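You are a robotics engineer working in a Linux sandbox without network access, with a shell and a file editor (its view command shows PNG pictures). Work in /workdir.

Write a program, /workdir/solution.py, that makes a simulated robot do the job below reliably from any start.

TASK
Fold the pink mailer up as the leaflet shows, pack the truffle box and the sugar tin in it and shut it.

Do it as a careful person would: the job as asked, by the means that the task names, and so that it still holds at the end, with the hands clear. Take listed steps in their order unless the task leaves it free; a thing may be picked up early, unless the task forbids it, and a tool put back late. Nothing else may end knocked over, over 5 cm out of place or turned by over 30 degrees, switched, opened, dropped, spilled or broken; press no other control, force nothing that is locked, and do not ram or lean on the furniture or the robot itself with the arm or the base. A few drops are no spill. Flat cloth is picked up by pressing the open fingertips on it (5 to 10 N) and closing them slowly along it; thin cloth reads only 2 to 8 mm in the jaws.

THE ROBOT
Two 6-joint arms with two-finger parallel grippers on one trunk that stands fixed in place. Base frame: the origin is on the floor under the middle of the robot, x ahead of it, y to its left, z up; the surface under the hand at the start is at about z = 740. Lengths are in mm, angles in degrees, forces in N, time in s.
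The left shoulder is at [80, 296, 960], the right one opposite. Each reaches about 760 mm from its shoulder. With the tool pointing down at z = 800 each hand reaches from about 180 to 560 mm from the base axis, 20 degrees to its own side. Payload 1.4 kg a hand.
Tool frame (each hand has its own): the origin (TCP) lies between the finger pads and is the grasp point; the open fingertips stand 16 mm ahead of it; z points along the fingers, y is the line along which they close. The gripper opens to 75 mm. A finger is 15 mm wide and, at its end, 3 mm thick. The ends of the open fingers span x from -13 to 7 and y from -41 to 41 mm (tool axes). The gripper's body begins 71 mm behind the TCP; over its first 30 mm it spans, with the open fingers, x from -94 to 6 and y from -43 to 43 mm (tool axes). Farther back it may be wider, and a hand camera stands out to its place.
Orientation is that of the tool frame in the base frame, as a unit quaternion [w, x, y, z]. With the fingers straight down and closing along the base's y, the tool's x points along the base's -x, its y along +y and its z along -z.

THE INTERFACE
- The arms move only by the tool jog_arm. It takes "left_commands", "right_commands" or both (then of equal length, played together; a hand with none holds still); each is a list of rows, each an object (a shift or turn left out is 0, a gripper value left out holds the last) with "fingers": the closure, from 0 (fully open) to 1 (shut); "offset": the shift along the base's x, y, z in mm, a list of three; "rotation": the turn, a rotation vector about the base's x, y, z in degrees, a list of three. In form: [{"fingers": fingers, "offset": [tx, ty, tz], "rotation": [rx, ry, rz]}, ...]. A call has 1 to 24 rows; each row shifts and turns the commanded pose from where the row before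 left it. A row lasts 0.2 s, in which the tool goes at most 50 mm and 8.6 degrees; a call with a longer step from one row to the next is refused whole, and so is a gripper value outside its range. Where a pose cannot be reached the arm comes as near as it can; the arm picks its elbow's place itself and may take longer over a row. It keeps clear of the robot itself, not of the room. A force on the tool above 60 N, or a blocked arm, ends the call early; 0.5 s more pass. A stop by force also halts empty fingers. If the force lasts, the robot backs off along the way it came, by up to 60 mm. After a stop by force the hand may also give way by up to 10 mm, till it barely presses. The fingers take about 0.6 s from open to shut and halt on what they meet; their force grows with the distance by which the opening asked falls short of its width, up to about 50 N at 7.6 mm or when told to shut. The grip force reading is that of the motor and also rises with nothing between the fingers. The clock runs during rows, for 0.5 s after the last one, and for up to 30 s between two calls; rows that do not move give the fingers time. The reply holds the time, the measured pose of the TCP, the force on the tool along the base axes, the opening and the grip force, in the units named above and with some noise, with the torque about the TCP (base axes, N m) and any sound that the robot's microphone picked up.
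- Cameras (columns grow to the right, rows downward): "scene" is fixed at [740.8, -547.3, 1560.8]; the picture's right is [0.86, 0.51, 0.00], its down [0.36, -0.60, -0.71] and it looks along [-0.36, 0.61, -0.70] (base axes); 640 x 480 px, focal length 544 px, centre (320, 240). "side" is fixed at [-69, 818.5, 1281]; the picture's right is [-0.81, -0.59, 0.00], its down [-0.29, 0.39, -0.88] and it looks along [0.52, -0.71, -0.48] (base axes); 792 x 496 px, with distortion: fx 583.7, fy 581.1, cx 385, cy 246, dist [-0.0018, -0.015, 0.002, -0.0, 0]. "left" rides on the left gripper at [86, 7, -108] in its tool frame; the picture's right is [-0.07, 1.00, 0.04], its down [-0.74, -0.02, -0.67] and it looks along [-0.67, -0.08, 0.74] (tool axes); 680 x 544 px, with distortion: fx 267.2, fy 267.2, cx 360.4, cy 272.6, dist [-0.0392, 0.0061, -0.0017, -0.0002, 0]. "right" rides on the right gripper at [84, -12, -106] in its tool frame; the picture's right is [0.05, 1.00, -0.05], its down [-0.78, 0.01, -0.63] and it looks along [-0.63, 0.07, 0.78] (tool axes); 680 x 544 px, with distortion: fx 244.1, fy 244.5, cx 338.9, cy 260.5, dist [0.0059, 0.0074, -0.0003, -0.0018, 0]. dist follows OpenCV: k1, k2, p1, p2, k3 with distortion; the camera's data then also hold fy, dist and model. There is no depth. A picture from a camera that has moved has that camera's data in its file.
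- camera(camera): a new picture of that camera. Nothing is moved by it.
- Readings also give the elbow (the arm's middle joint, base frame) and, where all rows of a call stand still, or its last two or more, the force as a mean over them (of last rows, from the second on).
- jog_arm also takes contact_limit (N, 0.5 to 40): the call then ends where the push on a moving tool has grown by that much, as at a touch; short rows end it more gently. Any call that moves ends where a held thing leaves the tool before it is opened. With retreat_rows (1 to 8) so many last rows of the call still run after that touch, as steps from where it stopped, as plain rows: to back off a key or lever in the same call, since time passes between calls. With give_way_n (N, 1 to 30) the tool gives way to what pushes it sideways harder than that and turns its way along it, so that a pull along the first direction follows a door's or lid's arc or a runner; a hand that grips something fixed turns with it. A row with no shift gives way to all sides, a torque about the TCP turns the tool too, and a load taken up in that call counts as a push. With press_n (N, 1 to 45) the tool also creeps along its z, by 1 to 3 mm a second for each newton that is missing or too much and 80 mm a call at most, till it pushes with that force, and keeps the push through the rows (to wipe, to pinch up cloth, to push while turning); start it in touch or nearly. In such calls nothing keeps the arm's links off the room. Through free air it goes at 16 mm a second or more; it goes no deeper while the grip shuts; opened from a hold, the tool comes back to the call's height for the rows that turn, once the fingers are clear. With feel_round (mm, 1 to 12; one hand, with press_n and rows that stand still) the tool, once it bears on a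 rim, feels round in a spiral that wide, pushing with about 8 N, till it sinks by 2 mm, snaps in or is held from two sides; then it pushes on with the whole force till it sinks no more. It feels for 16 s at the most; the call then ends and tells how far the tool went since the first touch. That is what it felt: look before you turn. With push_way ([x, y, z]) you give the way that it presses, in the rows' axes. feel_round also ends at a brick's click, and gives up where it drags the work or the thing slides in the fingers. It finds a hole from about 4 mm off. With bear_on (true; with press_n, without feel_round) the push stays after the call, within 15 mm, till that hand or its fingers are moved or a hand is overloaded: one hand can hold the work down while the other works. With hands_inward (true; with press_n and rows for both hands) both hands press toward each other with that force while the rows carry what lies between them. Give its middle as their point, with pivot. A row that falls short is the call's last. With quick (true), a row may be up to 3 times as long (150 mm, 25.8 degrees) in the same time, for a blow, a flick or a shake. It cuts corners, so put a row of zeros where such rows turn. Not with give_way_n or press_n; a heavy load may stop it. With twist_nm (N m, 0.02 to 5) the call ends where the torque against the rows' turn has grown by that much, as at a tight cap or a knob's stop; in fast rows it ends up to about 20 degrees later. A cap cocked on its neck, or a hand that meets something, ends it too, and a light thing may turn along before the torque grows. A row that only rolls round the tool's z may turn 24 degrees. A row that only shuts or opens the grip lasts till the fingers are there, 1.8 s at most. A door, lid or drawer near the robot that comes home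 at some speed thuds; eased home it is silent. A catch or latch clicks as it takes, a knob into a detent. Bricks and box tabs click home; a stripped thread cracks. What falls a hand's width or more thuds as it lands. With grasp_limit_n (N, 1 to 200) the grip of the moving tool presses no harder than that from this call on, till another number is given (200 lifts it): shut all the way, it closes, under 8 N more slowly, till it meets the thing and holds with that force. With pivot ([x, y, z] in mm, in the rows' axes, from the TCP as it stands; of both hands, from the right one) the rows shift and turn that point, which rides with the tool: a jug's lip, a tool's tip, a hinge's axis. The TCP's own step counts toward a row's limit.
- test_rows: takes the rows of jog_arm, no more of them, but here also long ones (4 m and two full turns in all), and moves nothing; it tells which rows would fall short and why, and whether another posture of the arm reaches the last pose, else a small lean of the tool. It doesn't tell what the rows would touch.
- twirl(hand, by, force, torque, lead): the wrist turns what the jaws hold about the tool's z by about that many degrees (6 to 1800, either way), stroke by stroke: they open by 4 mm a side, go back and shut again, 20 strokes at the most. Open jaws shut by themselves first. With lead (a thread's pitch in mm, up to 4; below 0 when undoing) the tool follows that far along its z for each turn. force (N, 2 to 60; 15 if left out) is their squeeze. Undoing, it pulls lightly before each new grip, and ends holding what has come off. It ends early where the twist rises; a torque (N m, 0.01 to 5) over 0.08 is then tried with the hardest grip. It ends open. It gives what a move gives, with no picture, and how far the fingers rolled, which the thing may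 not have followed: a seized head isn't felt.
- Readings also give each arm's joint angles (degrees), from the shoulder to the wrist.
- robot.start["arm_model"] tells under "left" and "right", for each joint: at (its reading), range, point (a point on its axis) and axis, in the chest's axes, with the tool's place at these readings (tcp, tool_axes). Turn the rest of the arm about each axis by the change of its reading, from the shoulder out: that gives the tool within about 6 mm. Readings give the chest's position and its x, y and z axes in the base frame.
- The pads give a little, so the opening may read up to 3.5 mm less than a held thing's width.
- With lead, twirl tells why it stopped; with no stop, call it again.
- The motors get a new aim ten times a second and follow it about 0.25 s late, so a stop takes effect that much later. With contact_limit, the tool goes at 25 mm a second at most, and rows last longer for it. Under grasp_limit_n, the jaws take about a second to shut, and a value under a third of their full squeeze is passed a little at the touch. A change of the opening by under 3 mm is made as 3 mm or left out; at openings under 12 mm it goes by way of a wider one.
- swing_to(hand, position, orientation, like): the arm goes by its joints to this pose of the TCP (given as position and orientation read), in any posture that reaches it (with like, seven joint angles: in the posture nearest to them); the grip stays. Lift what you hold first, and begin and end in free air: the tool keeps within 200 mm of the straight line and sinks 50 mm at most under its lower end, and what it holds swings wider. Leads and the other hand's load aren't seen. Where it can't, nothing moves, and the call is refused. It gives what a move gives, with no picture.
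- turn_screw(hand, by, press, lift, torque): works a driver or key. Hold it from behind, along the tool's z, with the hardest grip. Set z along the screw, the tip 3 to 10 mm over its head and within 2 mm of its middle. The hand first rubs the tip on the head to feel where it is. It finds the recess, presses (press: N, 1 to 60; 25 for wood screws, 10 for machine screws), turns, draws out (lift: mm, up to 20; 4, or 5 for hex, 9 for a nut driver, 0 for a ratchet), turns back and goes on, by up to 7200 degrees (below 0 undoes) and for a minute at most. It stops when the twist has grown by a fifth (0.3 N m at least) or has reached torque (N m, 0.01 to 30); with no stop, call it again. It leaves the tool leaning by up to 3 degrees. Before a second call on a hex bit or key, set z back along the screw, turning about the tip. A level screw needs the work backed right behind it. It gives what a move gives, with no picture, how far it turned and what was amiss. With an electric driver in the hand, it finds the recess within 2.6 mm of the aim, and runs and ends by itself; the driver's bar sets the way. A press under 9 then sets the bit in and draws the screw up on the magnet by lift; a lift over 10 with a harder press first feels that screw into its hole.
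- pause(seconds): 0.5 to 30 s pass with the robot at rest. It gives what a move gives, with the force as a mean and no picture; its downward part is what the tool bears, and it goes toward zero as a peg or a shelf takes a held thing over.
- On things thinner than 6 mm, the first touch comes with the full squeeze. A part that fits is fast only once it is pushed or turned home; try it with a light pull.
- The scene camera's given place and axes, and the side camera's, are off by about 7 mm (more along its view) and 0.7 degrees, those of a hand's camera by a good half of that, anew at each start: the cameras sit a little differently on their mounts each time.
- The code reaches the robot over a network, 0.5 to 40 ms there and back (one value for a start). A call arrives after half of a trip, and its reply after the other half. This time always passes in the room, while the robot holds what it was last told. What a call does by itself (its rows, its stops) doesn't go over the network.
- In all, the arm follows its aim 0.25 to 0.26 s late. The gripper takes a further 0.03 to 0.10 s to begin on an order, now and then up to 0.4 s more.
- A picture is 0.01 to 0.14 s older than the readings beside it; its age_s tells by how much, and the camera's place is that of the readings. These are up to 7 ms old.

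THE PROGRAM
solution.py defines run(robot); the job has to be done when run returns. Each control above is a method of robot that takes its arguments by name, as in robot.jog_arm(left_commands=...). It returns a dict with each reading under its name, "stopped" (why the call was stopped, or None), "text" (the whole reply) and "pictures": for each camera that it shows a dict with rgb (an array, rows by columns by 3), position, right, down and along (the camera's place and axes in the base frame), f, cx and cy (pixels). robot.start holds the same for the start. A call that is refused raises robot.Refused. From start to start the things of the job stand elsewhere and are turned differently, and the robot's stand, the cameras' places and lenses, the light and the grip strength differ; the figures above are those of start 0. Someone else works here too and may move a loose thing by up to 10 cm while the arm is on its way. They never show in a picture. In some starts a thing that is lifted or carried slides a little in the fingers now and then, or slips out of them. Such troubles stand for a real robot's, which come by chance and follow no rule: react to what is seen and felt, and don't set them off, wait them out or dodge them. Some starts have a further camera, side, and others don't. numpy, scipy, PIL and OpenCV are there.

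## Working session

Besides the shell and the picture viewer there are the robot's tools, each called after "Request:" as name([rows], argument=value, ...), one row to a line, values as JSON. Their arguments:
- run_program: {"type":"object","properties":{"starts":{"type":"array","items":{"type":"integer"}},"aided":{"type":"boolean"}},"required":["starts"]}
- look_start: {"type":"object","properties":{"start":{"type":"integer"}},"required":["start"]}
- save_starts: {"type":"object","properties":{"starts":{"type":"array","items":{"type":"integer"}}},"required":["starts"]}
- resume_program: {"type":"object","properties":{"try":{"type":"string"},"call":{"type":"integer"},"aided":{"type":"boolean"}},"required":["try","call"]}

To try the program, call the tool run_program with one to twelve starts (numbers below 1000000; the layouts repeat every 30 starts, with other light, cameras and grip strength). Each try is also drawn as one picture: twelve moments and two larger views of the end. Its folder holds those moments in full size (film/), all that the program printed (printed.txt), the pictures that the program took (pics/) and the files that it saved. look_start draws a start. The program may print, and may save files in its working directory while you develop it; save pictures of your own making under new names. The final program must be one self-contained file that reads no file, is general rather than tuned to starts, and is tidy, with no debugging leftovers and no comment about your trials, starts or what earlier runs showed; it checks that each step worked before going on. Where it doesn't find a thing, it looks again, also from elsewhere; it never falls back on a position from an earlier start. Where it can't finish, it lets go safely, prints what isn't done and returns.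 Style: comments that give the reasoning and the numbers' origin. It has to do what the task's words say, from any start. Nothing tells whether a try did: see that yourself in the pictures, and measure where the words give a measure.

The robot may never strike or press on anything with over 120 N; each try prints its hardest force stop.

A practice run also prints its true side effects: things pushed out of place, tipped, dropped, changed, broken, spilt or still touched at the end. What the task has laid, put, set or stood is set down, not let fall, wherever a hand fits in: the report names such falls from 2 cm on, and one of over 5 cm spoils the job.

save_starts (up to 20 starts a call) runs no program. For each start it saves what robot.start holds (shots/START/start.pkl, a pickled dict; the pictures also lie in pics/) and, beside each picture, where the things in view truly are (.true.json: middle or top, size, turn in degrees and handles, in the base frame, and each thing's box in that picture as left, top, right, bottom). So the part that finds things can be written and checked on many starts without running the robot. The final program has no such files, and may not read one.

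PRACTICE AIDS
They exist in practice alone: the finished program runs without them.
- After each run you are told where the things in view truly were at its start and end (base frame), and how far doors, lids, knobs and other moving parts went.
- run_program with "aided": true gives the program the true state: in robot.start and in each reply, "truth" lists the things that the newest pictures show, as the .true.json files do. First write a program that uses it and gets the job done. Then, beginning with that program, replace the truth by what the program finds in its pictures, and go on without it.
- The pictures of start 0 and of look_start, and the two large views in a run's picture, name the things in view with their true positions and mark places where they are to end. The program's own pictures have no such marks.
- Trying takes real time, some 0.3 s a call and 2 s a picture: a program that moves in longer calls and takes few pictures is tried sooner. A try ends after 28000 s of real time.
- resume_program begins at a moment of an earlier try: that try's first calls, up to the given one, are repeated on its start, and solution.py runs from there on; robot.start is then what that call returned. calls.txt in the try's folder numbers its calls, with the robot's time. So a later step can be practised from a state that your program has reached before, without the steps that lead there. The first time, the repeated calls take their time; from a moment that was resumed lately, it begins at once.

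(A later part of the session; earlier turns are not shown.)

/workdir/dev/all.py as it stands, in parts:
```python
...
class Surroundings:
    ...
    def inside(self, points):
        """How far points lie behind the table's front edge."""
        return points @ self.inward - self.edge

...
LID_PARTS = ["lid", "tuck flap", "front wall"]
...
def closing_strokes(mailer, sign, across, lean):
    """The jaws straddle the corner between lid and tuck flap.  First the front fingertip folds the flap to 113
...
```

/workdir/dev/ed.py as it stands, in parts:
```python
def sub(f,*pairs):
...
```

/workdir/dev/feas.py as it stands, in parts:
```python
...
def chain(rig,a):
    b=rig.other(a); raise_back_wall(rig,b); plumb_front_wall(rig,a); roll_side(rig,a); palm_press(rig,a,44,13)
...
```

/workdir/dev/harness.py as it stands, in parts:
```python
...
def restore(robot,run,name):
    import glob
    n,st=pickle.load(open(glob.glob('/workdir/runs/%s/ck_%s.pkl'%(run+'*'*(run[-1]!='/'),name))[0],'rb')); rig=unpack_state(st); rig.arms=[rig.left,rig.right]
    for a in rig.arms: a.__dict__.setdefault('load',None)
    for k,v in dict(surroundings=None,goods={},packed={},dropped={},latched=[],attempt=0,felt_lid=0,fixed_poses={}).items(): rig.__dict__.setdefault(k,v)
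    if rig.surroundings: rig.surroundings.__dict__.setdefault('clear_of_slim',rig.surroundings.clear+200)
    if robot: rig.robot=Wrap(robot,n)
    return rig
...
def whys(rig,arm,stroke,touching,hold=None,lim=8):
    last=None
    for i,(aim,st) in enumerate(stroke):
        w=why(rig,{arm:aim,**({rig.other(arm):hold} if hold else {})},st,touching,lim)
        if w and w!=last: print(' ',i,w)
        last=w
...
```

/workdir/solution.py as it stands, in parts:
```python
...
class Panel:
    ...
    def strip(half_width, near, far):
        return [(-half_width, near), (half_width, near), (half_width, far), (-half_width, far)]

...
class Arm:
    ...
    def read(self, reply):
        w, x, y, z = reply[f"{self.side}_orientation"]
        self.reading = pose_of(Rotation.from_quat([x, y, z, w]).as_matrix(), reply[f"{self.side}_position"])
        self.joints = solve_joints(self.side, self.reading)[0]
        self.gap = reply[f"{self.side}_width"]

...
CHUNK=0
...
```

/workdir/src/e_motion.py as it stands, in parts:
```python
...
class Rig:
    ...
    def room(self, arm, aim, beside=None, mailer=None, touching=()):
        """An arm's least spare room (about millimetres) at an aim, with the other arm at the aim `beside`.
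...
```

```bash
cd /workdir; cat src/m_job.py src/j2_place.py
```

```text
# ------------------------------------------------------------------------------------------------
# The job.  Each step has a test, made from what was last seen, heard or felt, and the next thing to
# do is always the first step that fails its test.
# ------------------------------------------------------------------------------------------------

ATTEMPTS = 5


class Step:
    """What to do, the test for its being done, and the creases that are in doubt if it goes wrong."""

    def __init__(self, text, action, is_done, creases=()):
        self.text, self.action, self.is_done, self.creases = text, action, is_done, creases
        self.attempts = 0


def job_steps(rig):
    def fold(verb, name, wanted, least, action, arm, others=(), unless=()):
        """After two attempts the angle `least` will do.  A fold is not redone once those in `unless` are begun."""
        def is_done():
            return (rig.mailer.bend(name) >= (wanted if step.attempts < 2 else least)
                    or any(rig.mailer.bend(later) > 20 for later in unless))

        step = Step(f"{verb} the {name}", partial(action, rig, arm), is_done, sorted([name, *others], key=INDEX.get))
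        return step

    front_ears = [f"{side} front ear" for side in SIDES]
    for arm in rig.arms:
        yield fold("lift", f"{arm.side} back ear", 12, 9, lift_back_ear, arm)
        yield fold("fold", f"{arm.side} back ear", 78, 72, crease_back_ear, arm)
    yield fold("lift", "front wall", 12, 9, lift_front_wall, rig.left)
    yield fold("fold", "front wall", 85, 78, crease_front_wall, rig.right, front_ears, front_ears)
    for arm in rig.arms:
        yield fold("fold", f"{arm.side} front ear", 78, 72, crease_front_ear, arm, ["front wall"])
    for arm in rig.arms:
        yield fold("lift", f"{arm.side} inner wall", 24, 20, crease_side, arm, unless=[f"{arm.side} outer wall"])
    for arm in rig.arms:
        yield fold("raise", f"{arm.side} outer wall", 38, 34, raise_side, arm, [f"{arm.side} inner wall"])
    for arm in rig.arms[::-1]:
        yield Step(f"close the {arm.side} side", partial(close_side, rig, arm), partial(rig.latched.count, arm.side),
                   ["front wall", "back wall", f"{arm.side} outer wall", f"{arm.side} inner wall"])
    for name in (BOX, TIN):
        yield Step(f"pack the {name}", partial(pack, rig, name), partial(rig.packed.get, name))
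    for arm in rig.arms[::-1]:
        yield fold("fold", f"{arm.side} lid wing", 85, 80, crease_wing, arm, ["lid"], ["lid", "tuck flap"])
    yield fold("fold", "tuck flap", 56, 50, crease_tuck, rig.right, ["lid"], ["lid"])
    # A lid only stays more than 66 degrees shut if its flap is inside.
    yield fold("tuck in", "lid", 66, 66, tuck_in, rig.right, ["tuck flap"])
    last = Step("press the lid shut", partial(press_lid, rig, rig.right),
                lambda: rig.mailer.angles["lid"] > 80 and rig.felt_lid > (89 if last.attempts < 2 else 86), ["lid"])
    yield last


def withdraw(rig, arm):
    """Stops pushing, opens the jaws unless they carry a good, and backs away from the card."""
    if arm.way_out:
        return let_go(rig, arm)
    here = Aim(place(arm.pose, TIP), arm.pose[:3, :3], arm.told_gap)
    free = here.but(gap=max(here.gap, min(arm.gap + 24, OPEN)))
    ways = (length * unit(up * EZ - here.axes[:, 2]) for length in (90, 50, 20, 0) for up in (0.8, 0, 3))
    away = choose(map(free.but, ways), lambda aim: [arm.shape_at(aim)[2]])
    near = rig.mailer.distance(arm.shape_at(here)[0][:FINGERS]).min() < 20 or here.point[2] < rig.table + 25
    rig.move(arm, here, *([free, free, away] if near else []), speed=15, **({} if arm.load else {"grasp_limit_n": 200}))


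def recover(rig, creases):
    """Frees the hands after a mishap and finds out how things stand."""
    for arm in rig.arms:
        if arm.load and not is_held(arm):
            rig.dropped[arm.load.name], arm.load = arm.load.carried(arm.pose), None
    clear_hands(rig)
    relocate(rig, creases)
    for good in list(rig.dropped.values()):
        find_dropped(rig, good)
        del rig.dropped[good.name]


def persist(action, *arguments):
    """Tries an action a few times, and passes on the last trouble."""
    for left in range(2, -1, -1):
        try:
            return action(*arguments)
        except Trouble as trouble:
            if not left:
                raise
            print(f"Trying again: {trouble}.")


def do_job(rig, job):
    persist(survey, rig)
    unsettled = False
    while step := next((step for step in job if not step.is_done()), None):
        if step.attempts == ATTEMPTS:
            raise Trouble(f"{ATTEMPTS} attempts to {step.text} have failed")
        rig.attempt, step.attempts = step.attempts, step.attempts + 1
        try:
            # A tray that could not be brought back to its place is worked on where it is.
            unsettled = rig.mailer.angles["lid"] < 20 and not (unsettled and rig.latched)
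            if unsettled:
                settle(rig)
                unsettled = False
            step.action()
        except Trouble as trouble:
            print(f"Could not {step.text}: {trouble}.")
            persist(recover, rig, step.creases)


def clear_hands(rig):
    for arm in sorted(rig.arms, key=lambda arm: len(arm.way_out)):
        withdraw(rig, arm)
    for arm in rig.arms:
        if arm.load:
            set_down(rig, arm, arm.taken_at)
    rig.park(*rig.arms)


def run(robot):
    rig = Rig(robot)
    job = list(job_steps(rig))
    try:
        do_job(rig, job)
        print("The mailer is folded, packed and shut.")
    except (Trouble, robot.Refused) as trouble:
        undone = [step.text for step in job if not (rig.mailer and step.is_done())]
        print(f"Giving up: {trouble}. Not done: {', '.join(undone)}.")
    try:
        if rig.mailer:
            persist(clear_hands, rig)
    except (Trouble, robot.Refused) as trouble:
        print(f"The hands could not be taken clear: {trouble}.")
# ------------------------------------------------------------------------------------------------
# Bringing the mailer to where both hands can work on it.
# ------------------------------------------------------------------------------------------------

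BEST_DISTANCE = 418  # Farther off the hands cannot stand upright; nearer, a hard push takes them to the robot's body.
BLANK_CENTRE = vec(0, 45, 0)


def contour(mailer):
    """Points along the card's edges, in the mailer's own frame."""
    return place(inverse(mailer.pose), [place(mailer.frames[i], point) for i, point in zip(OUTLINE[0][::3], OUTLINE[1][::3])])


def work_place(rig):
    """Square in front of the robot, as far as the things round it and the table's edge allow.  Flaps may hang
    over that edge, but a fingertip could not reach one that ends just short of it."""
    mailer, around, card = rig.mailer, rig.surroundings, contour(rig.mailer)
    ends = [(INNER_END * sign, 0, 0) for side, sign in SIDES.items() if f"{side} inner wall" in mailer.lying()]
    for_hands = [(INNER_END * sign * share, y, 0) for side, sign in SIDES.items() if f"{side} outer wall" in mailer.lying()
                 for share in (1.08, 1.2) for y in (-30, 0, 30)]
    borne = [*PANEL["base"].corners, *([(0, -108, 0), (60, -108, 0)] if "front wall" in mailer.lying() else [])]

    def cost(x, y, turn):
        pose = pose_of(rot_z(turn - 90), (x, y, mailer.middle[2]))
        lack = min(around.inside(place(pose, borne)).min(), around.distance(place(pose, card)).min() - 10, 0)
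        awkward = sum(-10 < around.inside(place(pose, end)) < 16 for end in ends)
        cramped = max(20 - around.distance(place(pose, for_hands)).min(), 0) if for_hands else 0
        return abs(x - BEST_DISTANCE) + 2 * abs(y) + 8 * abs(turn) - 20 * lack + 25 * awkward + 3 * cramped, pose

    return min(itertools.starmap(cost, itertools.product(range(330, 475, 4), range(-40, 41, 10), (0, -4, 4))),
               key=lambda entry: entry[0])[1]


def glide(first, last):
    """The poses through which the mailer slides from one to another, turning about its centre."""
    change = change_between(*(pose @ pose_of(np.eye(3), BLANK_CENTRE) for pose in (first, last)))
    count = 2 + int(max(norm(change[:3]) / 15, norm(change[3:]) / 5))
    return [motion(change * share, place(first, BLANK_CENTRE)) @ first for share in np.linspace(0, 1, count)]


def moves_to(rig, goal):
    return [pose @ inverse(rig.mailer.pose) for pose in glide(rig.mailer.pose, goal)]


def route_to(rig, goal):
    """Straight to the goal, or by way of a place to turn.  Gives the poses and the points that the card passes."""
    start, around, card = rig.mailer.pose, rig.surroundings, contour(rig.mailer)
    middle = (place(start, BLANK_CENTRE) + place(goal, BLANK_CENTRE)) / 2
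    routes = [[goal]] + [[*(pose_of(pose[:3, :3], middle + (x, y, 0) - pose[:3, :3] @ BLANK_CENTRE) for pose in (start, goal)), goal]
                         for x in range(-80, 41, 20) for y in range(-120, 121, 30)]
    wanted = min(10, *(around.distance(place(pose, card)).min() for pose in (start, goal)))

    def cost(route):
        poses = [pose for leg in zip([start, *route], route) for pose in glide(*leg)]
        swept = np.vstack([place(pose, card) for pose in poses])
        lack = min(around.distance(swept).min() - wanted, swept[:, 0].min() - 130, 0,
                   min(around.inside(place(pose, BLANK_CENTRE)) for pose in poses) - 70)
        in_way = sum(cdist(good.corners[:len(COMPASS):2], swept).min() < 15 for good in rig.goods.values())
        return len(poses) + 5 * len(route) - 20 * lack + 20 * in_way, route, swept

    return min(map(cost, routes), key=lambda entry: entry[0])[1:]


def is_at(rig, goal, slack=1):
    change = change_between(rig.mailer.pose, goal)
    return norm(change[:2]) < 7 * slack and abs(change[5]) < 1.8 * slack


def slide(rig, holds, moves):
    """Leads the holds through the mailer's moves.  The table's friction differs, so a hand that stays behind
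    pushes harder; it gives way by some 5 mm a newton."""
    paths = {arm: [hold.carried(move) for move in moves] for arm, hold in holds.items()}
    ways = {arm: [way / max(norm(way), 2) for way in np.gradient([aim.point for aim in path], axis=0)] for arm, path in paths.items()}
    pushes = dict.fromkeys(holds, 1)
    for part in [*np.array_split(range(len(moves)), 1 + (len(moves) > 4)), [-1], [-1]]:
        rig.follow({arm: [path[k].but(force=path[k].force + pushes[arm] * ways[arm][k]) for k in part]
                    for arm, path in paths.items()}, speed=15)
        lags = {arm: (path[part[-1]].point - arm.point) @ ways[arm][part[-1]] for arm, path in paths.items()}
        pushes = {arm: np.clip(pushes[arm] + 0.15 * lags[arm], 0, 6) for arm in holds}
        if part[-1] in (-1, len(moves) - 1) and max(lags.values()) < 4:
            break
    rig.mailer = rig.mailer.moved(moves[-1] @ rig.mailer.pose)


def opposite_ends(mailer):
    """Pairs of flaps that lie flat and end opposite each other, with the place along them, either way round."""
    pairs = [(f"left {part}", f"right {part}", across)
             for part, across in (("back ear", 87), ("front ear", -87), ("inner wall", 0), ("lid wing", 195))]
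    for *names, across in pairs + [("front wall", "tuck flap", across) for across in (-40, 40)]:
        if set(names) <= set(mailer.lying()):
            yield from ((names, across), (names[::-1], across))


def end_holds(rig, moves, names, across):
    """A hook behind each of two flaps, and through how many of the moves both hands can follow."""
    mailer, holds = rig.mailer, {}

    def reach(arm, hold):
        for count, move in enumerate(moves):
            beside = [other.carried(move) for other in holds.values()]
            if rig.room(arm, hold.carried(move), *beside, mailer=mailer.moved(move @ mailer.pose)) < 4:
                return count
        return len(moves)

    for arm, panel in zip(rig.arms, map(PANEL.get, names)):
        end, force = mailer.point(*panel.spot(panel.length, across)), -3.5 * mailer.way(*panel.away) - 2 * EZ
        hooks = [hook(mailer, arm, panel, 5, pitch, way_round).but(point=end, force=force)
                 for pitch in (12, 24, 36) for way_round in (1, -1)]
        hold = max(hooks, key=partial(reach, arm))
        moves, holds[arm] = moves[:reach(arm, hold)], hold
    return holds, len(moves)


def drag_to(rig, goal, slack=1):
    """Slides the flat card between both hands.  Fingertips on its top would not do: they grip it hardly better
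    than the table does."""
    for _ in range(8):
        if is_at(rig, goal, slack):
            return
        poses = glide(rig.mailer.pose, goal)[:16]
        moves = [pose @ inverse(poses[0]) for pose in poses]

        def merit(option):
            """Over the table's edge a fingertip may catch on it."""
            points = vec(*(place(move, hold.point) for hold in option[0].values() for move in moves[:option[1] + 1]))
            return [10 * option[1] - 20 - 3 * (rig.surroundings.inside(points).min() < 16)]

        def behind(hold, up):
            return hold.slack(vec(*-2 * hold.force[:2], up))

        holds, count = choose((end_holds(rig, moves, *ends) for ends in opposite_ends(rig.mailer)), merit, 10 * len(moves) - 20)
        rig.bring({arm: behind(hold, 40) for arm, hold in holds.items()})
        look(rig, *rig.arms)
        if not is_at(rig, poses[0], 2.5):
            continue
        holds = {arm: hold.carried(rig.mailer.pose @ inverse(poses[0])) for arm, hold in holds.items()}
        moves = moves_to(rig, poses[count - 1])
        rig.follow({arm: [behind(hold, 6), behind(hold, -2), hold] for arm, hold in holds.items()}, speed=10, rest=1)
        slide(rig, holds, moves)
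        rig.follow({arm: [behind(hold.carried(moves[-1]), up) for up in (3, 50)] for arm, hold in holds.items()})
        look(rig, *rig.arms, shift=8)
        debug("drag", *(place(inverse(poses[0]), hold.point)[:2] for hold in holds.values()), len(moves), change_between(poses[count - 1], rig.mailer.pose)[[0, 1, 5]])


def lead_to(rig, goal, slack=1):
    """Slides the mailer by its upright front wall."""
    for _ in range(3):
        if is_at(rig, goal, slack):
            return
        mailer, moves = rig.mailer, moves_to(rig, goal)

        def room_of(option):
            arm, lean = option
            for state in (mailer, mailer.moved(goal)):
                yield from (rig.room(arm, aim, None, state, ["front wall"]) for aim, _ in plumb_stroke(state, arm.side, lean))

        arm, lean = choose(itertools.product(nearest_arms(rig, mailer.middle), (10, 20, 30, 40, 48)), room_of)
        rig.park(rig.other(arm))
        rig.travel(arm, plumb_stroke(mailer, arm.side, lean)[0][0])
        look(rig, arm)
        (start, _), (astride, _), (grip, _) = plumb_stroke(rig.mailer, arm.side, lean)
        moves = moves_to(rig, goal)
        rig.move(arm, start, astride, grip, speed=15, rest=2)
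        slide(rig, {arm: grip}, moves)
        rig.move(arm, *(aim.carried(moves[-1]) for aim in (grip, astride, astride, start)))
        look(rig, arm, shift=8, creases=["front wall"])


def settle(rig):
    """Brings the mailer to its place if it is not there, after clearing the goods from its way and from
    that of the fingers."""
    goal = work_place(rig)
    route, swept = ([], place(rig.mailer.pose, contour(rig.mailer))) if is_at(rig, goal, 2) else route_to(rig, goal)
    ends = [(x * sign, y, 0) for side, sign in SIDES.items() if f"{side} outer wall" in rig.mailer.lying()
            for x in (240, 262) for y in range(-45, 46, 15)]
    taken = np.vstack([swept, *(place(goal, end) for end in ends)])
    if route: debug("route", [(p[:2, 3], round(heading(p[:, 0]))) for p in route])
    for name, good in list(rig.goods.items()):
        if cdist(good.corners, taken).min() < (15 if route else 6):
            set_aside(rig, name, taken)
    for pose in route:
        (lead_to if rig.mailer.angles["front wall"] > 70 else drag_to)(rig, pose, 1 if pose is goal else 2)
```

```bash
cd /workdir/dev; cat use.py; cat > t1.py <<'E'
from use import *
rig=restore(None,'114_start15/','ftf'); arm=rig.right; M=rig.mailer
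print(M.middle, rig.surroundings.inside(M.middle))
for lean in (30,38,46,54):
  for across in (10,25,40):
    st=list(itertools.chain.from_iterable(closing_strokes(M,arm.sign,across,lean)))
    r=[rig.room(arm,a,None,s,LID_PARTS) for a,s in st]; print(lean,across,np.round(r).astype(int))
whys(rig,arm,list(itertools.chain.from_iterable(closing_strokes(M,arm.sign,10,30))),LID_PARTS)
E
python t1.py; cat ../src/e_motion.py
```

```text
import glob,pickle,json,sys,time
exec(compile(''.join(open(f).read() for f in sorted(glob.glob('/workdir/src/*.py'))),'/workdir/dev/all.py','exec'))
open('/workdir/dev/all.py','w').write(''.join(open(f).read() for f in sorted(glob.glob('/workdir/src/*.py'))))
np.set_printoptions(precision=1,suppress=True,linewidth=200)
def things(s):
    T={}
    for f in sorted(glob.glob(f'/workdir/shots/{s}/pics/*.true.json')):
        for t in json.load(open(f))['things']: T[t['name']]=t
    return T
def start(s): return pickle.load(open(f'/workdir/shots/{s}/start.pkl','rb'))
def load(f):
    p=json.load(open(f.replace('.png','.json'))); p['rgb']=cv2.imread(f)[...,::-1].copy(); return p
def sheet(ims,cols,out='/workdir/dev/m.png'):
    h=max(i.shape[0] for i in ims); w=max(i.shape[1] for i in ims); S=np.zeros((h*-(-len(ims)//cols),w*cols,3),np.uint8)
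    for k,i in enumerate(ims): S[k//cols*h:,k%cols*w:][:i.shape[0],:i.shape[1]]=i if i.ndim==3 else i[...,None]
    cv2.imwrite(out,S[...,::-1])
exec(open('/workdir/dev/harness.py').read())
exec(open('/workdir/dev/seq.py').read())
[445.1  -2.8 745.1] 72.34052283494782
30 10 [-63 -57 -54 -51   2   5   5   5  16  24  32  38  35  31  28  26  26  26  26  26  26  26  26  26  33  41  43  43  43  42  42  41  41  68]
30 25 [-60 -54 -52   2   7  10  10  10  21  29  38  35  29  28  28  26  26  26  26  26  26  26  26  26  27  32  36  41  46  51  46  45  45  68]
30 40 [-58 -54   1   6  11  15  15  15  25  34  35  28  21  22  26  21  20  20  20  20  20  20  20  20  21  27  31  36  42  48  53  56  56  68]
38 10 [-54   3   9  14  19  22  22  22  33  40  37  33  29  26  23  21  20  20  20  20  20  20  20  20  27  31  34  39  39  39  39  39  39  68]
38 25 [-52   7  13  18  23  26  26  26  37  38  32  26  19  21  23  19  19  19  19  19  19  19  19  19  19  24  27  33  38  43  48  52  52  68]
38 40 [-53  10  16  21  26  30  30  30  40  35  29  22  15  19  21  15  15  15  15  15  15  15  15  15  16  21  25  31  36  42  47  50  50  68]
46 10 [ 9 20 26 31 36 39 39 39 36 33 29 23 18 20 17 14 14 14 14 14 14 14 14 14 18 23 28 29 34 39 43 42 42 68]
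46 25 [11 23 29 34 38 40 40 40 36 30 24 17 13 16 17 12 11 11 11 11 11 11 11 11 12 17 22 25 30 35 40 44 44 68]
46 40 [13 25 31 36 41 40 40 40 36 29 23 17 14 18 17 12 12 12 12 12 12 12 12 12 13 17 21 26 31 36 41 43 43 68]
54 10 [26 38 41 43 41 33 33 33 29 24 18 13 12 12  9  6  6  6  6  6  6  6  6  6  9 17 23 20 24 29 34 36 36 49]
54 25 [28 39 42 44 41 33 33 33 28 22 16  9 10 12  9  6  6  6  6  6  6  6  6  6  6 14 20 17 23 28 33 35 35 63]
54 40 [29 40 46 48 41 33 33 33 25 17 19 14 15 12  9  6  6  6  6  6  6  6  6  6 13 18 22 22 27 31 36 36 36 68]
  0 -63 r own [ 28  60  14  90  28 -63]
  1 -57 r own [ 28  63  14  88  28 -63]
  2 -54 r own [ 28  64  14  87  28 -63]
  3 -51 r own [ 28  65  14  87  28 -63]
  4 2 r own [ 28  61  24  80  27 -63]
  5 5 r own [ 28  59  31  75  27 -64]
# ------------------------------------------------------------------------------------------------
# Moving.  The joints are springs, so a push is made by commanding each joint beyond its place by
# torque / stiffness, and it is felt from how far the joints stay behind their command.
# ------------------------------------------------------------------------------------------------

STIFFNESS = np.radians([80, 80, 80, 10, 10, 10])  # N m per degree, from pressing on the table
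FRICTION_LAG = vec(0.16, 0.32, 0.26, 0.3, 0.24, 0.2)  # degrees by which a moving joint trails
OPEN = 75.0
JAW_STEP = 3.1  # the jaws make no smaller steps
TIP = vec(2, 0, 16)  # the middle of the fingers' ends
PAD = vec(1, 0, 8)  # where shut jaws bear on card
PALM = vec(6, 0, -64)  # the edge of the gripper's body between the fingers


class Aim:
    """A waypoint: the tool point `at` lies at `point` and pushes with `force`; the jaws are `gap` apart."""

    def __init__(self, point, axes, gap, at=TIP, force=(0, 0, 0)):
        self.point, self.axes, self.gap = vec(*point), axes, gap
        self.at, self.force = vec(*at), vec(*force)
        self.pose = pose_of(axes, self.point - axes @ self.at)
        self.shapes = {}

    def but(self, shift=0, **changes):
        given = dict(point=self.point + shift, axes=self.axes, gap=self.gap, at=self.at, force=self.force)
        return Aim(**given | changes)

    def slack(self, shift=0):
        return self.but(shift, force=(0, 0, 0))

    def carried(self, change):
        turn = change[:3, :3]
        return self.but(point=place(change, self.point), axes=turn @ self.axes, force=turn @ self.force)

    def toward(self, other, share):
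        def mix(first, second):
            return first + (second - first) * share

        gap = mix(self.gap, other.gap)
        return Aim(mix(place(self.pose, other.at), other.point),
                   rot(rotvec_of(other.axes @ self.axes.T) * share) @ self.axes,
                   gap if abs(gap - other.gap) > JAW_STEP else other.gap, other.at, mix(self.force, other.force))


def tool_axes(camera_heading, lean=(0, 0)):
    """Fingers down, the camera toward a heading, then the wrist leant by so many degrees along x and y."""
    return rot((-lean[1], lean[0], 0)) @ rot_z(camera_heading) @ np.diag([1.0, -1, -1])


def balls(*stations):
    """A row of touching balls through stations (x, y, z, radius)."""
    return np.vstack([steps(vec(*a), vec(*b), max(4, 0.4 * (a[3] + b[3]))) for a, b in zip(stations, stations[1:])])


# The robot's shape as balls, from the given sizes and from pictures.  A finger is a three-cornered
# plate: its edge on the camera's side runs along z, the other at 45 degrees.
FINGER_BALLS = np.vstack([balls((5.7, 1.3, 14.7, 1.3), (-4, 11, -48, 11)),
                          balls((-1.5, 1.3, 14.7, 1.3), (-30, 6, -22, 6), (-52, 9, -43, 10), (-82, 12, -58, 15))])
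HAND_BALLS = np.vstack([*(balls((-82, y, -68, 13), (-6, y, -68, 13)) for y in (-30, 0, 30)),
                        balls((-44, 0, -166, 29), (-44, 0, -100, 29)), balls((-10, 0, -120, 9), (75, 0, -120, 9)),
                        [(90, 0, -116, 24)]])
LINK_BALLS = [balls((0, 0, 130, 33), (0, 0, 264, 38)), balls((0, 0, 0, 48), (60, 0, 60, 48), (110, 0, 60, 30), (245, 0, 60, 30)),
              vec((0, 0, 0, 36), (74, 0, 50, 32), (74, 0, 70, 32))]
FINGERS = 2 * len(FINGER_BALLS)
GRIPPER = FINGERS + len(HAND_BALLS)
RADII = np.vstack([FINGER_BALLS, FINGER_BALLS, HAND_BALLS, *LINK_BALLS])[:, 3]


def arm_balls(side, q, gap):
    """The balls' centres: first the fingers, then the rest of the hand, then the links."""
    *links, _, tool = link_poses(side, q)
    finger = FINGER_BALLS + vec(0, gap / 2, 0, 0)
    parts = [(tool, np.vstack([finger, finger * vec(1, -1, 1, 1), HAND_BALLS])), *zip(links, LINK_BALLS)]
    return np.vstack([place(pose, part[:, :3]) for pose, part in parts])


class Arm:
    """One arm: what it was told, what it reads, and where it truly is."""

    def __init__(self, side, reply):
        self.side, self.sign = side, SIDES[side]
        self.calibration = Calibration(side)
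        self.correction = np.eye(4)
        self.way_out, self.load, self.taken_at = [], None, None
        self.lag, self.trim = np.zeros(6), np.zeros(6)
        self.read(reply)
        self.told_gap = self.gap
        self.start_afresh()

    def read(self, reply):
        w, x, y, z = reply[f"{self.side}_orientation"]
        self.reading = pose_of(Rotation.from_quat([x, y, z, w]).as_matrix(), reply[f"{self.side}_position"])
        self.joints = solve_joints(self.side, self.reading)[0]
        self.gap = reply[f"{self.side}_width"]

    def start_afresh(self):
        self.told, self.wanted, self.lag = self.reading, self.joints, np.zeros(6)
        self.aim_here()

    def aim_here(self):
        pose = self.correction @ tool_pose(self.side, self.wanted + self.calibration.joint_error(self.wanted))
        self.aim = Aim(place(pose, TIP), pose[:3, :3], self.told_gap)

    @property
    def pose(self):
        error = self.calibration.joint_error(self.joints, self.aim.force, self.aim.at)
        return self.correction @ tool_pose(self.side, self.joints + error)

    @property
    def point(self):
        return place(self.pose, self.aim.at)

    @property
    def push(self):
        """The force that the tool exerts, good to a newton or two."""
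        behind = (solve_joints(self.side, self.told)[0] - self.lag - self.trim - self.joints) / FRICTION_LAG
        slopes = levers(self.side, self.joints, self.aim.at) / (STIFFNESS * FRICTION_LAG)[:, None]
        return np.linalg.lstsq(slopes, behind, rcond=None)[0]

    @property
    def lack(self):
        """The force with which the joints' springs pull the tool toward its aim, beyond the one that was planned."""
        slopes = levers(self.side, self.joints, self.aim.at)
        return np.linalg.solve(1000 * np.radians(slopes.T / STIFFNESS @ slopes), self.aim.point - self.point)

    def joints_for(self, aim):
        """What the joints should read at an aim, what to add for its force, and the room to the limits."""
        q = solve_joints(self.side, inverse(self.correction) @ aim.pose)
        wanted = q[0] - self.calibration.joint_error(q[0], aim.force, aim.at)
        spring = levers(self.side, wanted, aim.at) @ aim.force / STIFFNESS
        return wanted, spring, min(q[1], (wanted + spring - JOINT_LOW).min(), (JOINT_HIGH - wanted - spring).min())

    def shape_at(self, aim):
        """The arm's balls where they are and where they are commanded to be, and its room to its own limits.
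        The robot keeps itself clear by the commanded posture, keeps its hands 160 mm ahead of its middle,
        and takes an arm for blocked whose joint stays some 20 degrees behind."""
        if self.side not in aim.shapes:
            wanted, spring, joint_room = self.joints_for(aim)
            q = solve_joints(self.side, inverse(self.correction) @ aim.pose)[0]
            told = arm_balls(self.side, wanted + spring, aim.gap)
            room = min(2 * joint_room, 4 * (17 - np.abs(spring).max()),
                       (told[:, 0] - RADII)[np.r_[:GRIPPER, -3:0]].min() - 160)
            aim.shapes[self.side] = (place(self.correction, arm_balls(self.side, q, aim.gap)), told,
                                     room if joint_room > -1 else joint_room - 50)
        return aim.shapes[self.side]

    def row_to(self, aim):
        wanted, spring, _ = self.joints_for(aim)
        self.lag = np.clip(self.lag + 2 * (wanted - self.wanted), -FRICTION_LAG, FRICTION_LAG)
        change = change_between(self.told, tool_pose(self.side, wanted + spring + self.lag + self.trim))
        change /= max(1, norm(change[:3]) / 49, norm(change[3:]) / 8.5)
        self.told = pose_of(rot(change[3:]) @ self.told[:3, :3], self.told[:3, 3] + change[:3])
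        self.aim, self.wanted = aim, wanted
        gap = 0 if self.load else aim.gap
        if abs(gap - self.told_gap) > JAW_STEP or gap == 0:
            self.told_gap = gap
        return {"offset": change[:3].tolist(), "rotation": change[3:].tolist(),
                "fingers": float(np.clip(1 - self.told_gap / OPEN, 0, 1))}


class Rig:
    """Both arms and the cameras, with what is known of the things that they must keep clear of."""

    def __init__(self, robot):
        self.robot = robot
        self.left, self.right = self.arms = [Arm(side, robot.start) for side in SIDES]
        self.fixed_cameras = [name for name in ("scene", "side") if name in robot.start["pictures"]]
        self.fixed_poses = {}
        self.mailer, self.surroundings = None, None
        self.goods, self.packed, self.dropped = {}, {}, {}  # on the table, in the mailer, and yet to be found again
        self.clicks, self.latched, self.felt_lid, self.attempt = 0, [], 0, 0

    @property
    def table(self):
        return self.mailer.middle[2] - HALF_CARD

    def other(self, arm):
        return self.left if arm is self.right else self.right

    def take(self, reply):
        for arm in self.arms:
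            arm.read(reply)
        self.clicks += reply["text"].count("click")

    def follow(self, paths, speed=30, rest=0, **options):
        """Runs arms through their lists of aims side by side, at `speed` millimetres a row."""
        rows = [{arm: arm.aim for arm in paths}]
        for i in range(max(len(path) for path in paths.values())):
            legs = {arm: (rows[-1][arm], path[min(i, len(path) - 1)]) for arm, path in paths.items()}
            # A newton of push is some 4 mm of command.
            count = math.ceil(max(max(norm(end.point - place(start.pose, end.at)) / speed, 0.5,
                                      norm(end.force - start.force) * 4 / max(speed, 10),
                                      norm(rotvec_of(end.axes @ start.axes.T)) / min(7.5, speed))
                                  for start, end in legs.values()) - 1e-6)
            rows += [{arm: start.toward(end, (k + 1) / count) for arm, (start, end) in legs.items()} for k in range(count)]
        rows = rows[1:] + rows[-1:] * rest
        for first in range(0, len(rows), 24):
            reply = self.robot.jog_arm(**options, **{
                f"{arm.side}_commands": [arm.row_to(row[arm]) for row in rows[first:first + 24]] for arm in paths})
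            self.take(reply)
            stopped = reply["stopped"] or ("out of reach" if "short" in reply["text"] else "")
            if stopped:
                debug(stopped, reply["left_contact_force"], reply["right_contact_force"])
                holding = {arm: [arm.aim] for arm in self.arms if arm.aim.force.any()}
                for arm in self.arms:
                    arm.start_afresh()
                if "left the tool" not in stopped or any(arm.load for arm in self.arms):
                    raise Trouble(f"a move ended early: {stopped}")
                # Card that gives way between the jaws also counts as a thing lost.
                done = first + int(re.search(r"row (\d+)", stopped)[1]) - 1
                return self.follow(holding | {arm: [row[arm] for row in rows[done:]] for arm in paths}, speed, **options)

    def move(self, arm, *aims, **options):
        self.follow({arm: aims}, **options)

    def room(self, arm, aim, beside=None, mailer=None, touching=()):
        """An arm's least spare room (about millimetres) at an aim, with the other arm at the aim `beside`.
        The fingers may touch the table, card that lies on it and the panels and goods named."""
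        mailer = mailer or self.mailer
        centres, told, own_room = arm.shape_at(aim)
        if own_room < -50:
            return own_room
        spare = [own_room, (centres[:, 2] - RADII)[FINGERS:].min() - self.table - 8,
                 (mailer.distance(centres[FINGERS:]) - RADII[FINGERS:]).min() - 3,
                 (mailer.distance(centres[:FINGERS], [*mailer.lying(), *touching]) - RADII[:FINGERS]).min() * 2]
        if self.surroundings:
            spare.append((self.surroundings.room(centres) - RADII).min() - 5)
        spare += [(cdist(centres, good.corners).min(1) - RADII).min() for name, good in self.goods.items() if name not in touching]
        if beside:
            others = self.other(arm).shape_at(beside)
            true, told = (cdist(*pair) - RADII - RADII[:, None] for pair in zip((centres, told), others))
            spare += [true.min() - 3, told[GRIPPER:].min() - 22, told[:, GRIPPER:].min() - 22]
        return min(spare)

    def travel(self, arm, goal):
        """Takes one arm through free air, joint by joint, by way of a detour if the straight way is blocked."""
        other, start = self.other(arm), arm.aim.slack()
        arm.correction = arm.calibration.root

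        def between(first, last):
            ends = [solve_joints(arm.side, inverse(arm.correction) @ aim.pose)[0] for aim in (first, last)]
            poses = [arm.correction @ tool_pose(arm.side, q) for q in steps(*ends, 2.5)[1:-1]]
            return [Aim(place(pose, TIP), pose[:3, :3], last.gap) for pose in poses] + [last]

        def spare(aim):
            least = min(self.room(arm, aim, other.aim), place(aim.pose, TIP)[2] - self.table)
            if not arm.load:
                return least
            load = place(aim.pose, arm.load.corners)
            return min(least, self.mailer.distance(load).min(), self.surroundings.room(load).min(), load[:, 2].min() - self.table)

        def room_along(path, at_first, at_last, worst=-np.inf):
            # Near its ends a path can have no more room than they have.
            least = np.inf
            for k in sorted(range(len(path) - 1), key=lambda k: abs(k - len(path) / 2)):
                least = min(least, spare(path[k]) - min(30, at_first - 2 + 2 * k, at_last + 2 * (len(path) - k - 3)))
                if least < worst:
                    break
            return least

        def exits(aim):
            ways = [-aim.axes[:, 2], *itertools.product((-1, 0, 1), (-1, 0, 1), (0.4, 1.5))]
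            ends = [end for end in (aim.but(90 * unit(way)) for way in ways) if arm.joints_for(end)[2] > 0]
            ends.sort(key=lambda end: -room_along([*between(aim, end), end], spare(aim), np.inf))
            return [[], *([end] for end in ends[:4]), *([end, end.but(80 * EZ)] for end in ends[:1])]

        def routes():
            yield start, goal
            ways = itertools.product(exits(start), ([], [self.parked(arm)]), exits(goal))
            yield from sorted(([start, *out, *middle, *back[::-1], goal] for out, middle, back in ways), key=len)

        at_start, at_goal, best = spare(start), spare(goal), (-np.inf, None)
        for route in routes():
            if all(arm.joints_for(aim)[2] > -1 for aim in route[1:]):
                path = [aim for leg in zip(route, route[1:]) for aim in between(*leg)]
                best = max(best, (room_along(path, at_start, at_goal, best[0]), path), key=lambda entry: entry[0])
                if best[0] >= 0:
                    break
        if best[0] < 0: explain_travel(self, arm, best, at_start, at_goal)
        if best[1] is None or min(map(spare, best[1])) < min(0, at_start, at_goal) - 4:
            raise Trouble(f"no free way for the {arm.side} arm")
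        # Every second point is a row, and the last rows slow down.
        *path, before, goal = start, *best[1]
        self.move(arm, *path[1::2], *(before.toward(goal, share) for share in (0, 0.7, 1)), speed=48)
        # What is left of the miss in free air is the error in the robot's own weight compensation.
        arm.trim = arm.trim + 0.3 * (arm.wanted - arm.joints)

    def bring(self, goals):
        """Takes the arms to their goals in turn.  The second first makes way if it has to."""
        (first, goal), *_ = goals.items()
        if self.room(first, goal, self.other(first).aim) < min(15, self.room(first, goal)):
            self.park(self.other(first))
        for arm, goal in goals.items():
            self.travel(arm, goal)

    def parked(self, arm):
        return Aim((330, -340 * arm.sign, self.table + 200), tool_axes(180), arm.aim.gap)

    def park(self, *arms):
        for arm in arms:
            if norm(place(arm.aim.pose, TIP) - self.parked(arm).point) > 20:
                self.travel(arm, self.parked(arm))

    def fixed_view(self, name):
        """A fixed camera's picture, with its calibrated pose once that is known, and the arms masked."""
        view = View(self.robot.camera(camera=name)["pictures"][name])
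        if name in self.fixed_poses:
            view.pose, view.anchor, view.doubt = self.fixed_poses[name], self.mailer.middle, vec(1, 1, 1, 0.3, 0.3, 0.2)
        for arm in self.arms:
            view.hide(arm.shape_at(arm.aim)[0], RADII)
        return view

    def all_views(self):
        return [*map(self.fixed_view, self.fixed_cameras), *map(self.view, self.arms)]

    def view(self, arm):
        """A hand's picture, with the calibrated pose of its camera and the other arm masked."""
        view = View(self.robot.camera(camera=arm.side)["pictures"][arm.side])
        arm.correction = arm.calibration.root
        view.side, view.joints, view.gap = arm.side, arm.joints, arm.gap
        view.mount = inverse(arm.reading) @ view.pose
        view.pose = arm.pose @ arm.calibration.mount(view.mount)
        view.anchor, view.doubt = arm.pose[:3, 3], vec(1.5, 1.5, 1.5, 0.35, 0.35, 0.35)
        view.hide(self.other(arm).shape_at(self.other(arm).aim)[0][GRIPPER:], RADII[GRIPPER:])
        return view
```

```bash
cd /workdir/dev; cat ed.py; cat > p.py <<'E'
from ed import sub
sub('k_','for lean in (30, 38, 22) for across in (10, 25, 40))','for lean in (30, 38, 46, 22) for across in (10, 25, 40))')
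E
python p.py; grep -nE "debug|note\(|show\(|truth|explain|CHUNK" ../src/*.py | cut -c1-170
```

```text
def sub(f,*pairs):
    import glob
    f=glob.glob('/workdir/src/%s*'%f)[0] if '/' not in f else f; s=open(f).read()
    for a,b in zip(pairs[::2],pairs[1::2]):
        if isinstance(a,tuple):
            i=s.index(a[0]); j=s.index(a[1],i) if a[1] else len(s); s=s[:i]+b+s[j:]
        else:
            assert s.count(a)==1,(s.count(a),a); s=s.replace(a,b)
    open(f,'w').write(s)
../src/d_calibration.py:67:        # What no model explains is the joints' play: about 1 mm and 0.3 degrees at the tool.
../src/e_motion.py:203:                debug(stopped, reply["left_contact_force"], reply["right_contact_force"])
../src/e_motion.py:279:        if best[0] < 0: explain_travel(self, arm, best, at_start, at_goal)
../src/g_survey.py:34:    debug("calibrated", len(views), miss)
../src/g_survey.py:35:    if miss > 2.8:  # twice what the joints' play explains
../src/g_survey.py:115:            debug("moved", name, good.middle, seen.middle)
../src/h_strokes.py:19:    explain(*best) if best[0] < enough else 0
../src/h_strokes.py:87:    show(rig, holder, "near")
../src/h_strokes.py:92:    show(rig, holder, "hold")
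../src/h_strokes.py:120:    note(getattr(plan, "keywords", ""), place(inverse(before.pose), hold.point)[:2], before.axes.T @ hold.axes[:, 2] * 10)
../src/h_strokes.py:151:        if CHUNK or repeats > 1: show(rig, arm)
../src/h_strokes.py:161:        show(rig, arm); truth(rig, arm.side)
../src/i_flaps.py:80:    show(rig, arm)
../src/i_flaps.py:101:    show(rig, arm); truth(rig, arm.side)
../src/i_flaps.py:186:    show(rig, arm); truth(rig, arm.side)
../src/i_flaps.py:226:    show(rig, arm); truth(rig, "scene")
../src/i_flaps.py:266:    show(rig, arm); truth(rig, "scene")
../src/i_flaps.py:278:    show(rig, helper); truth(rig, "scene")
../src/i_flaps.py:309:    debug("back wall", rig.mailer.angles["back wall"]); truth(rig, "scene")
../src/i_flaps.py:315:        debug("back wall", rig.mailer.angles["back wall"]); truth(rig, "scene")
../src/i_flaps.py:349:    show(rig, arm); truth(rig, arm.side)
../src/i_flaps.py:370:        show(rig, arm); truth(rig, arm.side)
../src/i_flaps.py:377:        truth(rig, arm.side)
../src/i_flaps.py:380:        show(rig, arm); truth(rig, arm.side)
../src/i_flaps.py:383:            show(rig, arm); truth(rig, arm.side)
../src/j1_goods.py:77:        debug(name, good.middle, seen and seen.middle, seen and seen.size)
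../src/j1_goods.py:87:        show(rig, arm)
../src/j1_goods.py:90:            debug("width", arm.gap)
../src/j1_goods.py:113:    debug("load", arm.load.middle, place(inverse(arm.pose), good.middle), miss)
../src/j1_goods.py:204:    show(rig, arm); truth(rig, arm.side)
../src/j1_goods.py:206:    truth(rig, arm.side)
../src/j1_goods.py:210:        show(rig, arm)
../src/j1_goods.py:214:        show(rig, arm)
../src/j2_place.py:142:        debug("drag", *(place(inverse(poses[0]), hold.point)[:2] for hold in holds.values()), len(moves), change_between(poses[count - 1], rig.mail
../src/j2_place.py:177:    if route: debug("route", [(p[:2, 3], round(heading(p[:, 0]))) for p in route])
../src/k_lid.py:49:    show(rig, arm); truth(rig, arm.side)
../src/k_lid.py:80:    show(rig, arm); truth(rig, arm.side)
../src/k_lid.py:137:    show(rig, arm); truth(rig, "right")
../src/k_lid.py:143:    show(rig, arm); truth(rig, "right")
../src/k_lid.py:146:    show(rig, arm); truth(rig, "right")
../src/k_lid.py:148:    truth(rig, "right")
../src/k_lid.py:151:    show(rig, arm); truth(rig, "right"); debug("felt", rig.felt_lid)
```

```bash
cd /workdir/dev; cat > fin.py <<'E'
import glob,re
s='\n\n\n'.join(open(f).read().strip('\n') for f in sorted(glob.glob('/workdir/src/*.py')))+'\n'
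s=re.sub(r'(?m)^ *(if [^:\n]*: )?(debug|note|show|truth|explain|explain_travel)\(.*\n','',s)
s=re.sub(r'(?s)    @property\n    def push\(self\):.*?\n\n','',s,1)
open('/workdir/solution.py','w').write(s); compile(s,'s','exec')
print(len(s.split('\n')),[l for l in s.split('\n') if re.search(r'debug|truth|CHUNK|show\(|note\(|\.push\b',l)])
E
python fin.py
```

```text
2510 []/workdir/dev/fin.py:4: DeprecationWarning: 'count' is passed as positional argument
  s=re.sub(r'(?s)    @property\n    def push\(self\):.*?\n\n','',s,1)
```

Request:
run_program(starts=[45,46])

```text
start 45: the program ran to its end; ended at 1007 s after 504 calls; force stops 0; side effects: none; picture: runs/115_start45/film.png
truly, at the start (base frame, mm): pink mailer middle [480.0, 181.0, 743.0], turned -86.0 degrees; truffle box middle [711.0, 404.0, 754.0], turned 108.0 degrees; pink mailer inside top [484.0, 181.0, 745.0], turned -86.0 degrees; sugar tin middle [470.0, -187.0, 752.0], turned 55.0 degrees; copper post middle [340.0, 665.0, 773.0], turned 10.0 degrees; copper post middle [406.0, 609.0, 773.0], turned 27.0 degrees; copper post middle [372.0, 705.0, 773.0], turned 27.0 degrees; battery middle [501.0, -301.0, 757.0], turned -65.0 degrees; copper post middle [348.0, 807.0, 773.0], turned 39.0 degrees; battery rest middle [519.0, -292.0, 750.0], turned -65.0 degrees; battery middle [538.0, -283.0, 757.0], turned -65.0 degrees; pink mailer left inner wall middle [466.0, 381.0, 743.0], turned to -0.0 degrees (shut 90.0, open 0.0); pink mailer left front ear middle [381.0, 291.0, 743.0], turned to -0.0 degrees (shut 90.0, open 0.0); pink mailer left wall top middle [469.0, 344.0, 743.0], turned to -0.0 degrees (shut 90.0, open 0.0); white globe middle [642.0, -272.0,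 768.0], turned 32.0 degrees; marquee heart middle [589.0, -577.0, 755.0], turned -96.0 degrees
truly, at the end (base frame, mm): pink mailer middle [445.0, -16.0, 743.0], turned -90.0 degrees; truffle box middle [477.0, -2.0, 757.0], turned -90.0 degrees; pink mailer inside top [449.0, -16.0, 745.0], turned -90.0 degrees; battery middle [501.0, -301.0, 757.0], turned -65.0 degrees; battery rest middle [519.0, -292.0, 750.0], turned -65.0 degrees; battery middle [538.0, -283.0, 757.0], turned -65.0 degrees; pink mailer right wall top middle [444.0, -106.0, 810.0], turned to 90.9 degrees (shut 90.0, open 0.0); pink mailer right front ear middle [411.0, -106.0, 776.0], turned to 89.5 degrees (shut 90.0, open 0.0); pink mailer right outer wall middle [444.0, -109.0, 777.0], turned to 89.6 degrees (shut 90.0, open 0.0); pink mailer right inner wall middle [444.0, -102.0, 777.0], turned to 88.5 degrees (shut 90.0, open 0.0); pink mailer left wall top middle [445.0, 75.0, 810.0], turned to 93.6 degrees (shut 90.0, open 0.0); pink mailer right lid wing middle [445.0, -95.0, 783.0], turned to 95.7 degrees (shut 90.0, open 0.0); pink mailer left front ear middle [412.0, 75.0, 776.0], turned to 89.5 degrees (shut 90.0, open 0.0); pink mailer right back ear middle [476.0, -106.0, 775.0], turned to 89.5 degrees (shut 90.0, open 0.0); pink mailer left outer wall middle [445.0, 78.0, 777.0], turned to 89.6 degrees (shut 90.0, open 0.0); copper post middle [406.0, 609.0, 773.0], turned 27.0 degrees
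truly, parts that move: pink mailer left inner wall turns from 90 (shut) to 0 (open) degrees: -0 at the start, -0 to 129.3 on the way, 85.8 at the end; pink mailer left front ear turns from 90 (shut) to 0 (open) degrees: -0 at the start, -70.4 to 149.9 on the way, 89.5 at the end; pink mailer left wall top turns from 90 (shut) to 0 (open) degrees: -0 at the start, -0 to 94.9 on the way, 93.6 at the end; pink mailer left outer wall turns from 90 (shut) to 0 (open) degrees: -0 at the start, -0 to 90.5 on the way, 89.6 at the end; pink mailer front wall turns from 90 (shut) to 0 (open) degrees: 0 at the start, 0 to 158.7 on the way, 89.4 at the end; pink mailer left back ear turns from 90 (shut) to 0 (open) degrees: 0 at the start, 0 to 162.7 on the way, 89.5 at the end; pink mailer back wall turns from 90 (shut) to 0 (open) degrees: -0 at the start, -1.1 to 91.1 on the way, 90.8 at the end; pink mailer right front ear turns from 90 (shut) to 0 (open) degrees: -0 at the start, -70.4 to 149.5 on the way, 89.5 at the end
The mailer is folded, packed and shut.

start 46: the program ran to its end; ended at 1019 s after 511 calls; force stops 0; side effects: none; picture: runs/115_start46/film.png
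truly, at the start (base frame, mm): pink mailer middle [348.0, 171.0, 742.0], turned -50.0 degrees; truffle box middle [251.0, 486.0, 751.0], turned -108.0 degrees; pink mailer inside top [351.0, 174.0, 743.0], turned -50.0 degrees; sugar tin middle [471.0, -263.0, 750.0], turned 155.0 degrees; pink mailer left back ear middle [343.0, 319.0, 742.0], turned to 0.0 degrees (shut 90.0, open 0.0); battery middle [426.0, -392.0, 755.0], turned -30.0 degrees; pink mailer left inner wall middle [220.0, 325.0, 742.0], turned to -0.0 degrees (shut 90.0, open 0.0); pink mailer left wall top middle [243.0, 297.0, 742.0], turned to -0.0 degrees (shut 90.0, open 0.0); pink mailer left outer wall middle [267.0, 269.0, 742.0], turned to -0.0 degrees (shut 90.0, open 0.0); battery middle [446.0, -356.0, 755.0], turned -30.0 degrees; battery rest middle [436.0, -374.0, 748.0], turned -30.0 degrees; pink mailer left lid wing middle [420.0, 372.0, 742.0], turned to 0.0 degrees (shut 90.0, open 0.0); copper post middle [154.0, 504.0, 771.0], turned 12.0 degrees; pink mailer left front ear middle [204.0, 202.0, 742.0], turned to -0.0 degrees (shut 90.0, open 0.0); pink mailer back wall middle [419.0, 231.0, 742.0], turned to -0.0 degrees (shut 90.0, open 0.0); white globe middle [543.0, -332.0, 766.0], turned 65.0 degrees
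truly, at the end (base frame, mm): pink mailer middle [421.0, -1.0, 742.0], turned -92.0 degrees; truffle box middle [452.0, 1.0, 754.0], turned 87.0 degrees; pink mailer inside top [425.0, -2.0, 743.0], turned -92.0 degrees; sugar tin middle [400.0, -15.0, 753.0], turned 153.0 degrees; battery middle [426.0, -392.0, 755.0], turned -30.0 degrees; battery middle [446.0, -356.0, 755.0], turned -30.0 degrees; battery rest middle [436.0, -374.0, 748.0], turned -30.0 degrees; white globe middle [543.0, -332.0, 766.0], turned 65.0 degrees; copper post middle [154.0, 504.0, 771.0], turned 12.0 degrees; pink mailer right wall top middle [419.0, -92.0, 809.0], turned to 93.7 degrees (shut 90.0, open 0.0); pink mailer left wall top middle [424.0, 89.0, 809.0], turned to 93.8 degrees (shut 90.0, open 0.0); white globe middle [569.0, -276.0, 766.0], turned 65.0 degrees; pink mailer left front ear middle [391.0, 90.0, 774.0], turned to 89.5 degrees (shut 90.0, open 0.0); pink mailer right front ear middle [386.0, -91.0, 774.0], turned to 89.5 degrees (shut 90.0, open 0.0); pink mailer right outer wall middle [418.0, -95.0, 776.0], turned to 89.6 degrees (shut 90.0, open 0.0); pink mailer left outer wall middle [424.0, 92.0, 776.0], turned to 89.6 degrees (shut 90.0, open 0.0)
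truly, parts that move: pink mailer left back ear turns from 90 (shut) to 0 (open) degrees: 0 at the start, 0 to 156.2 on the way, 89.5 at the end; pink mailer left inner wall turns from 90 (shut) to 0 (open) degrees: -0 at the start, -0 to 124.7 on the way, 85.6 at the end; pink mailer left wall top turns from 90 (shut) to 0 (open) degrees: -0 at the start, -0 to 94.8 on the way, 93.8 at the end; pink mailer left outer wall turns from 90 (shut) to 0 (open) degrees: -0 at the start, -0.6 to 90.4 on the way, 89.6 at the end; pink mailer left lid wing turns from 90 (shut) to 0 (open) degrees: 0 at the start, 0 to 159.8 on the way, 94.5 at the end; pink mailer left front ear turns from 90 (shut) to 0 (open) degrees: -0 at the start, -73.6 to 149.9 on the way, 89.5 at the end; pink mailer back wall turns from 90 (shut) to 0 (open) degrees: -0 at the start, -0.2 to 91.1 on the way, 91 at the end; pink mailer lid turns from 90 (shut) to 0 (open) degrees: -0 at the start, -24.5 to 91.3 on the way, 84.7 at the end
The mailer is folded, packed and shut.
```

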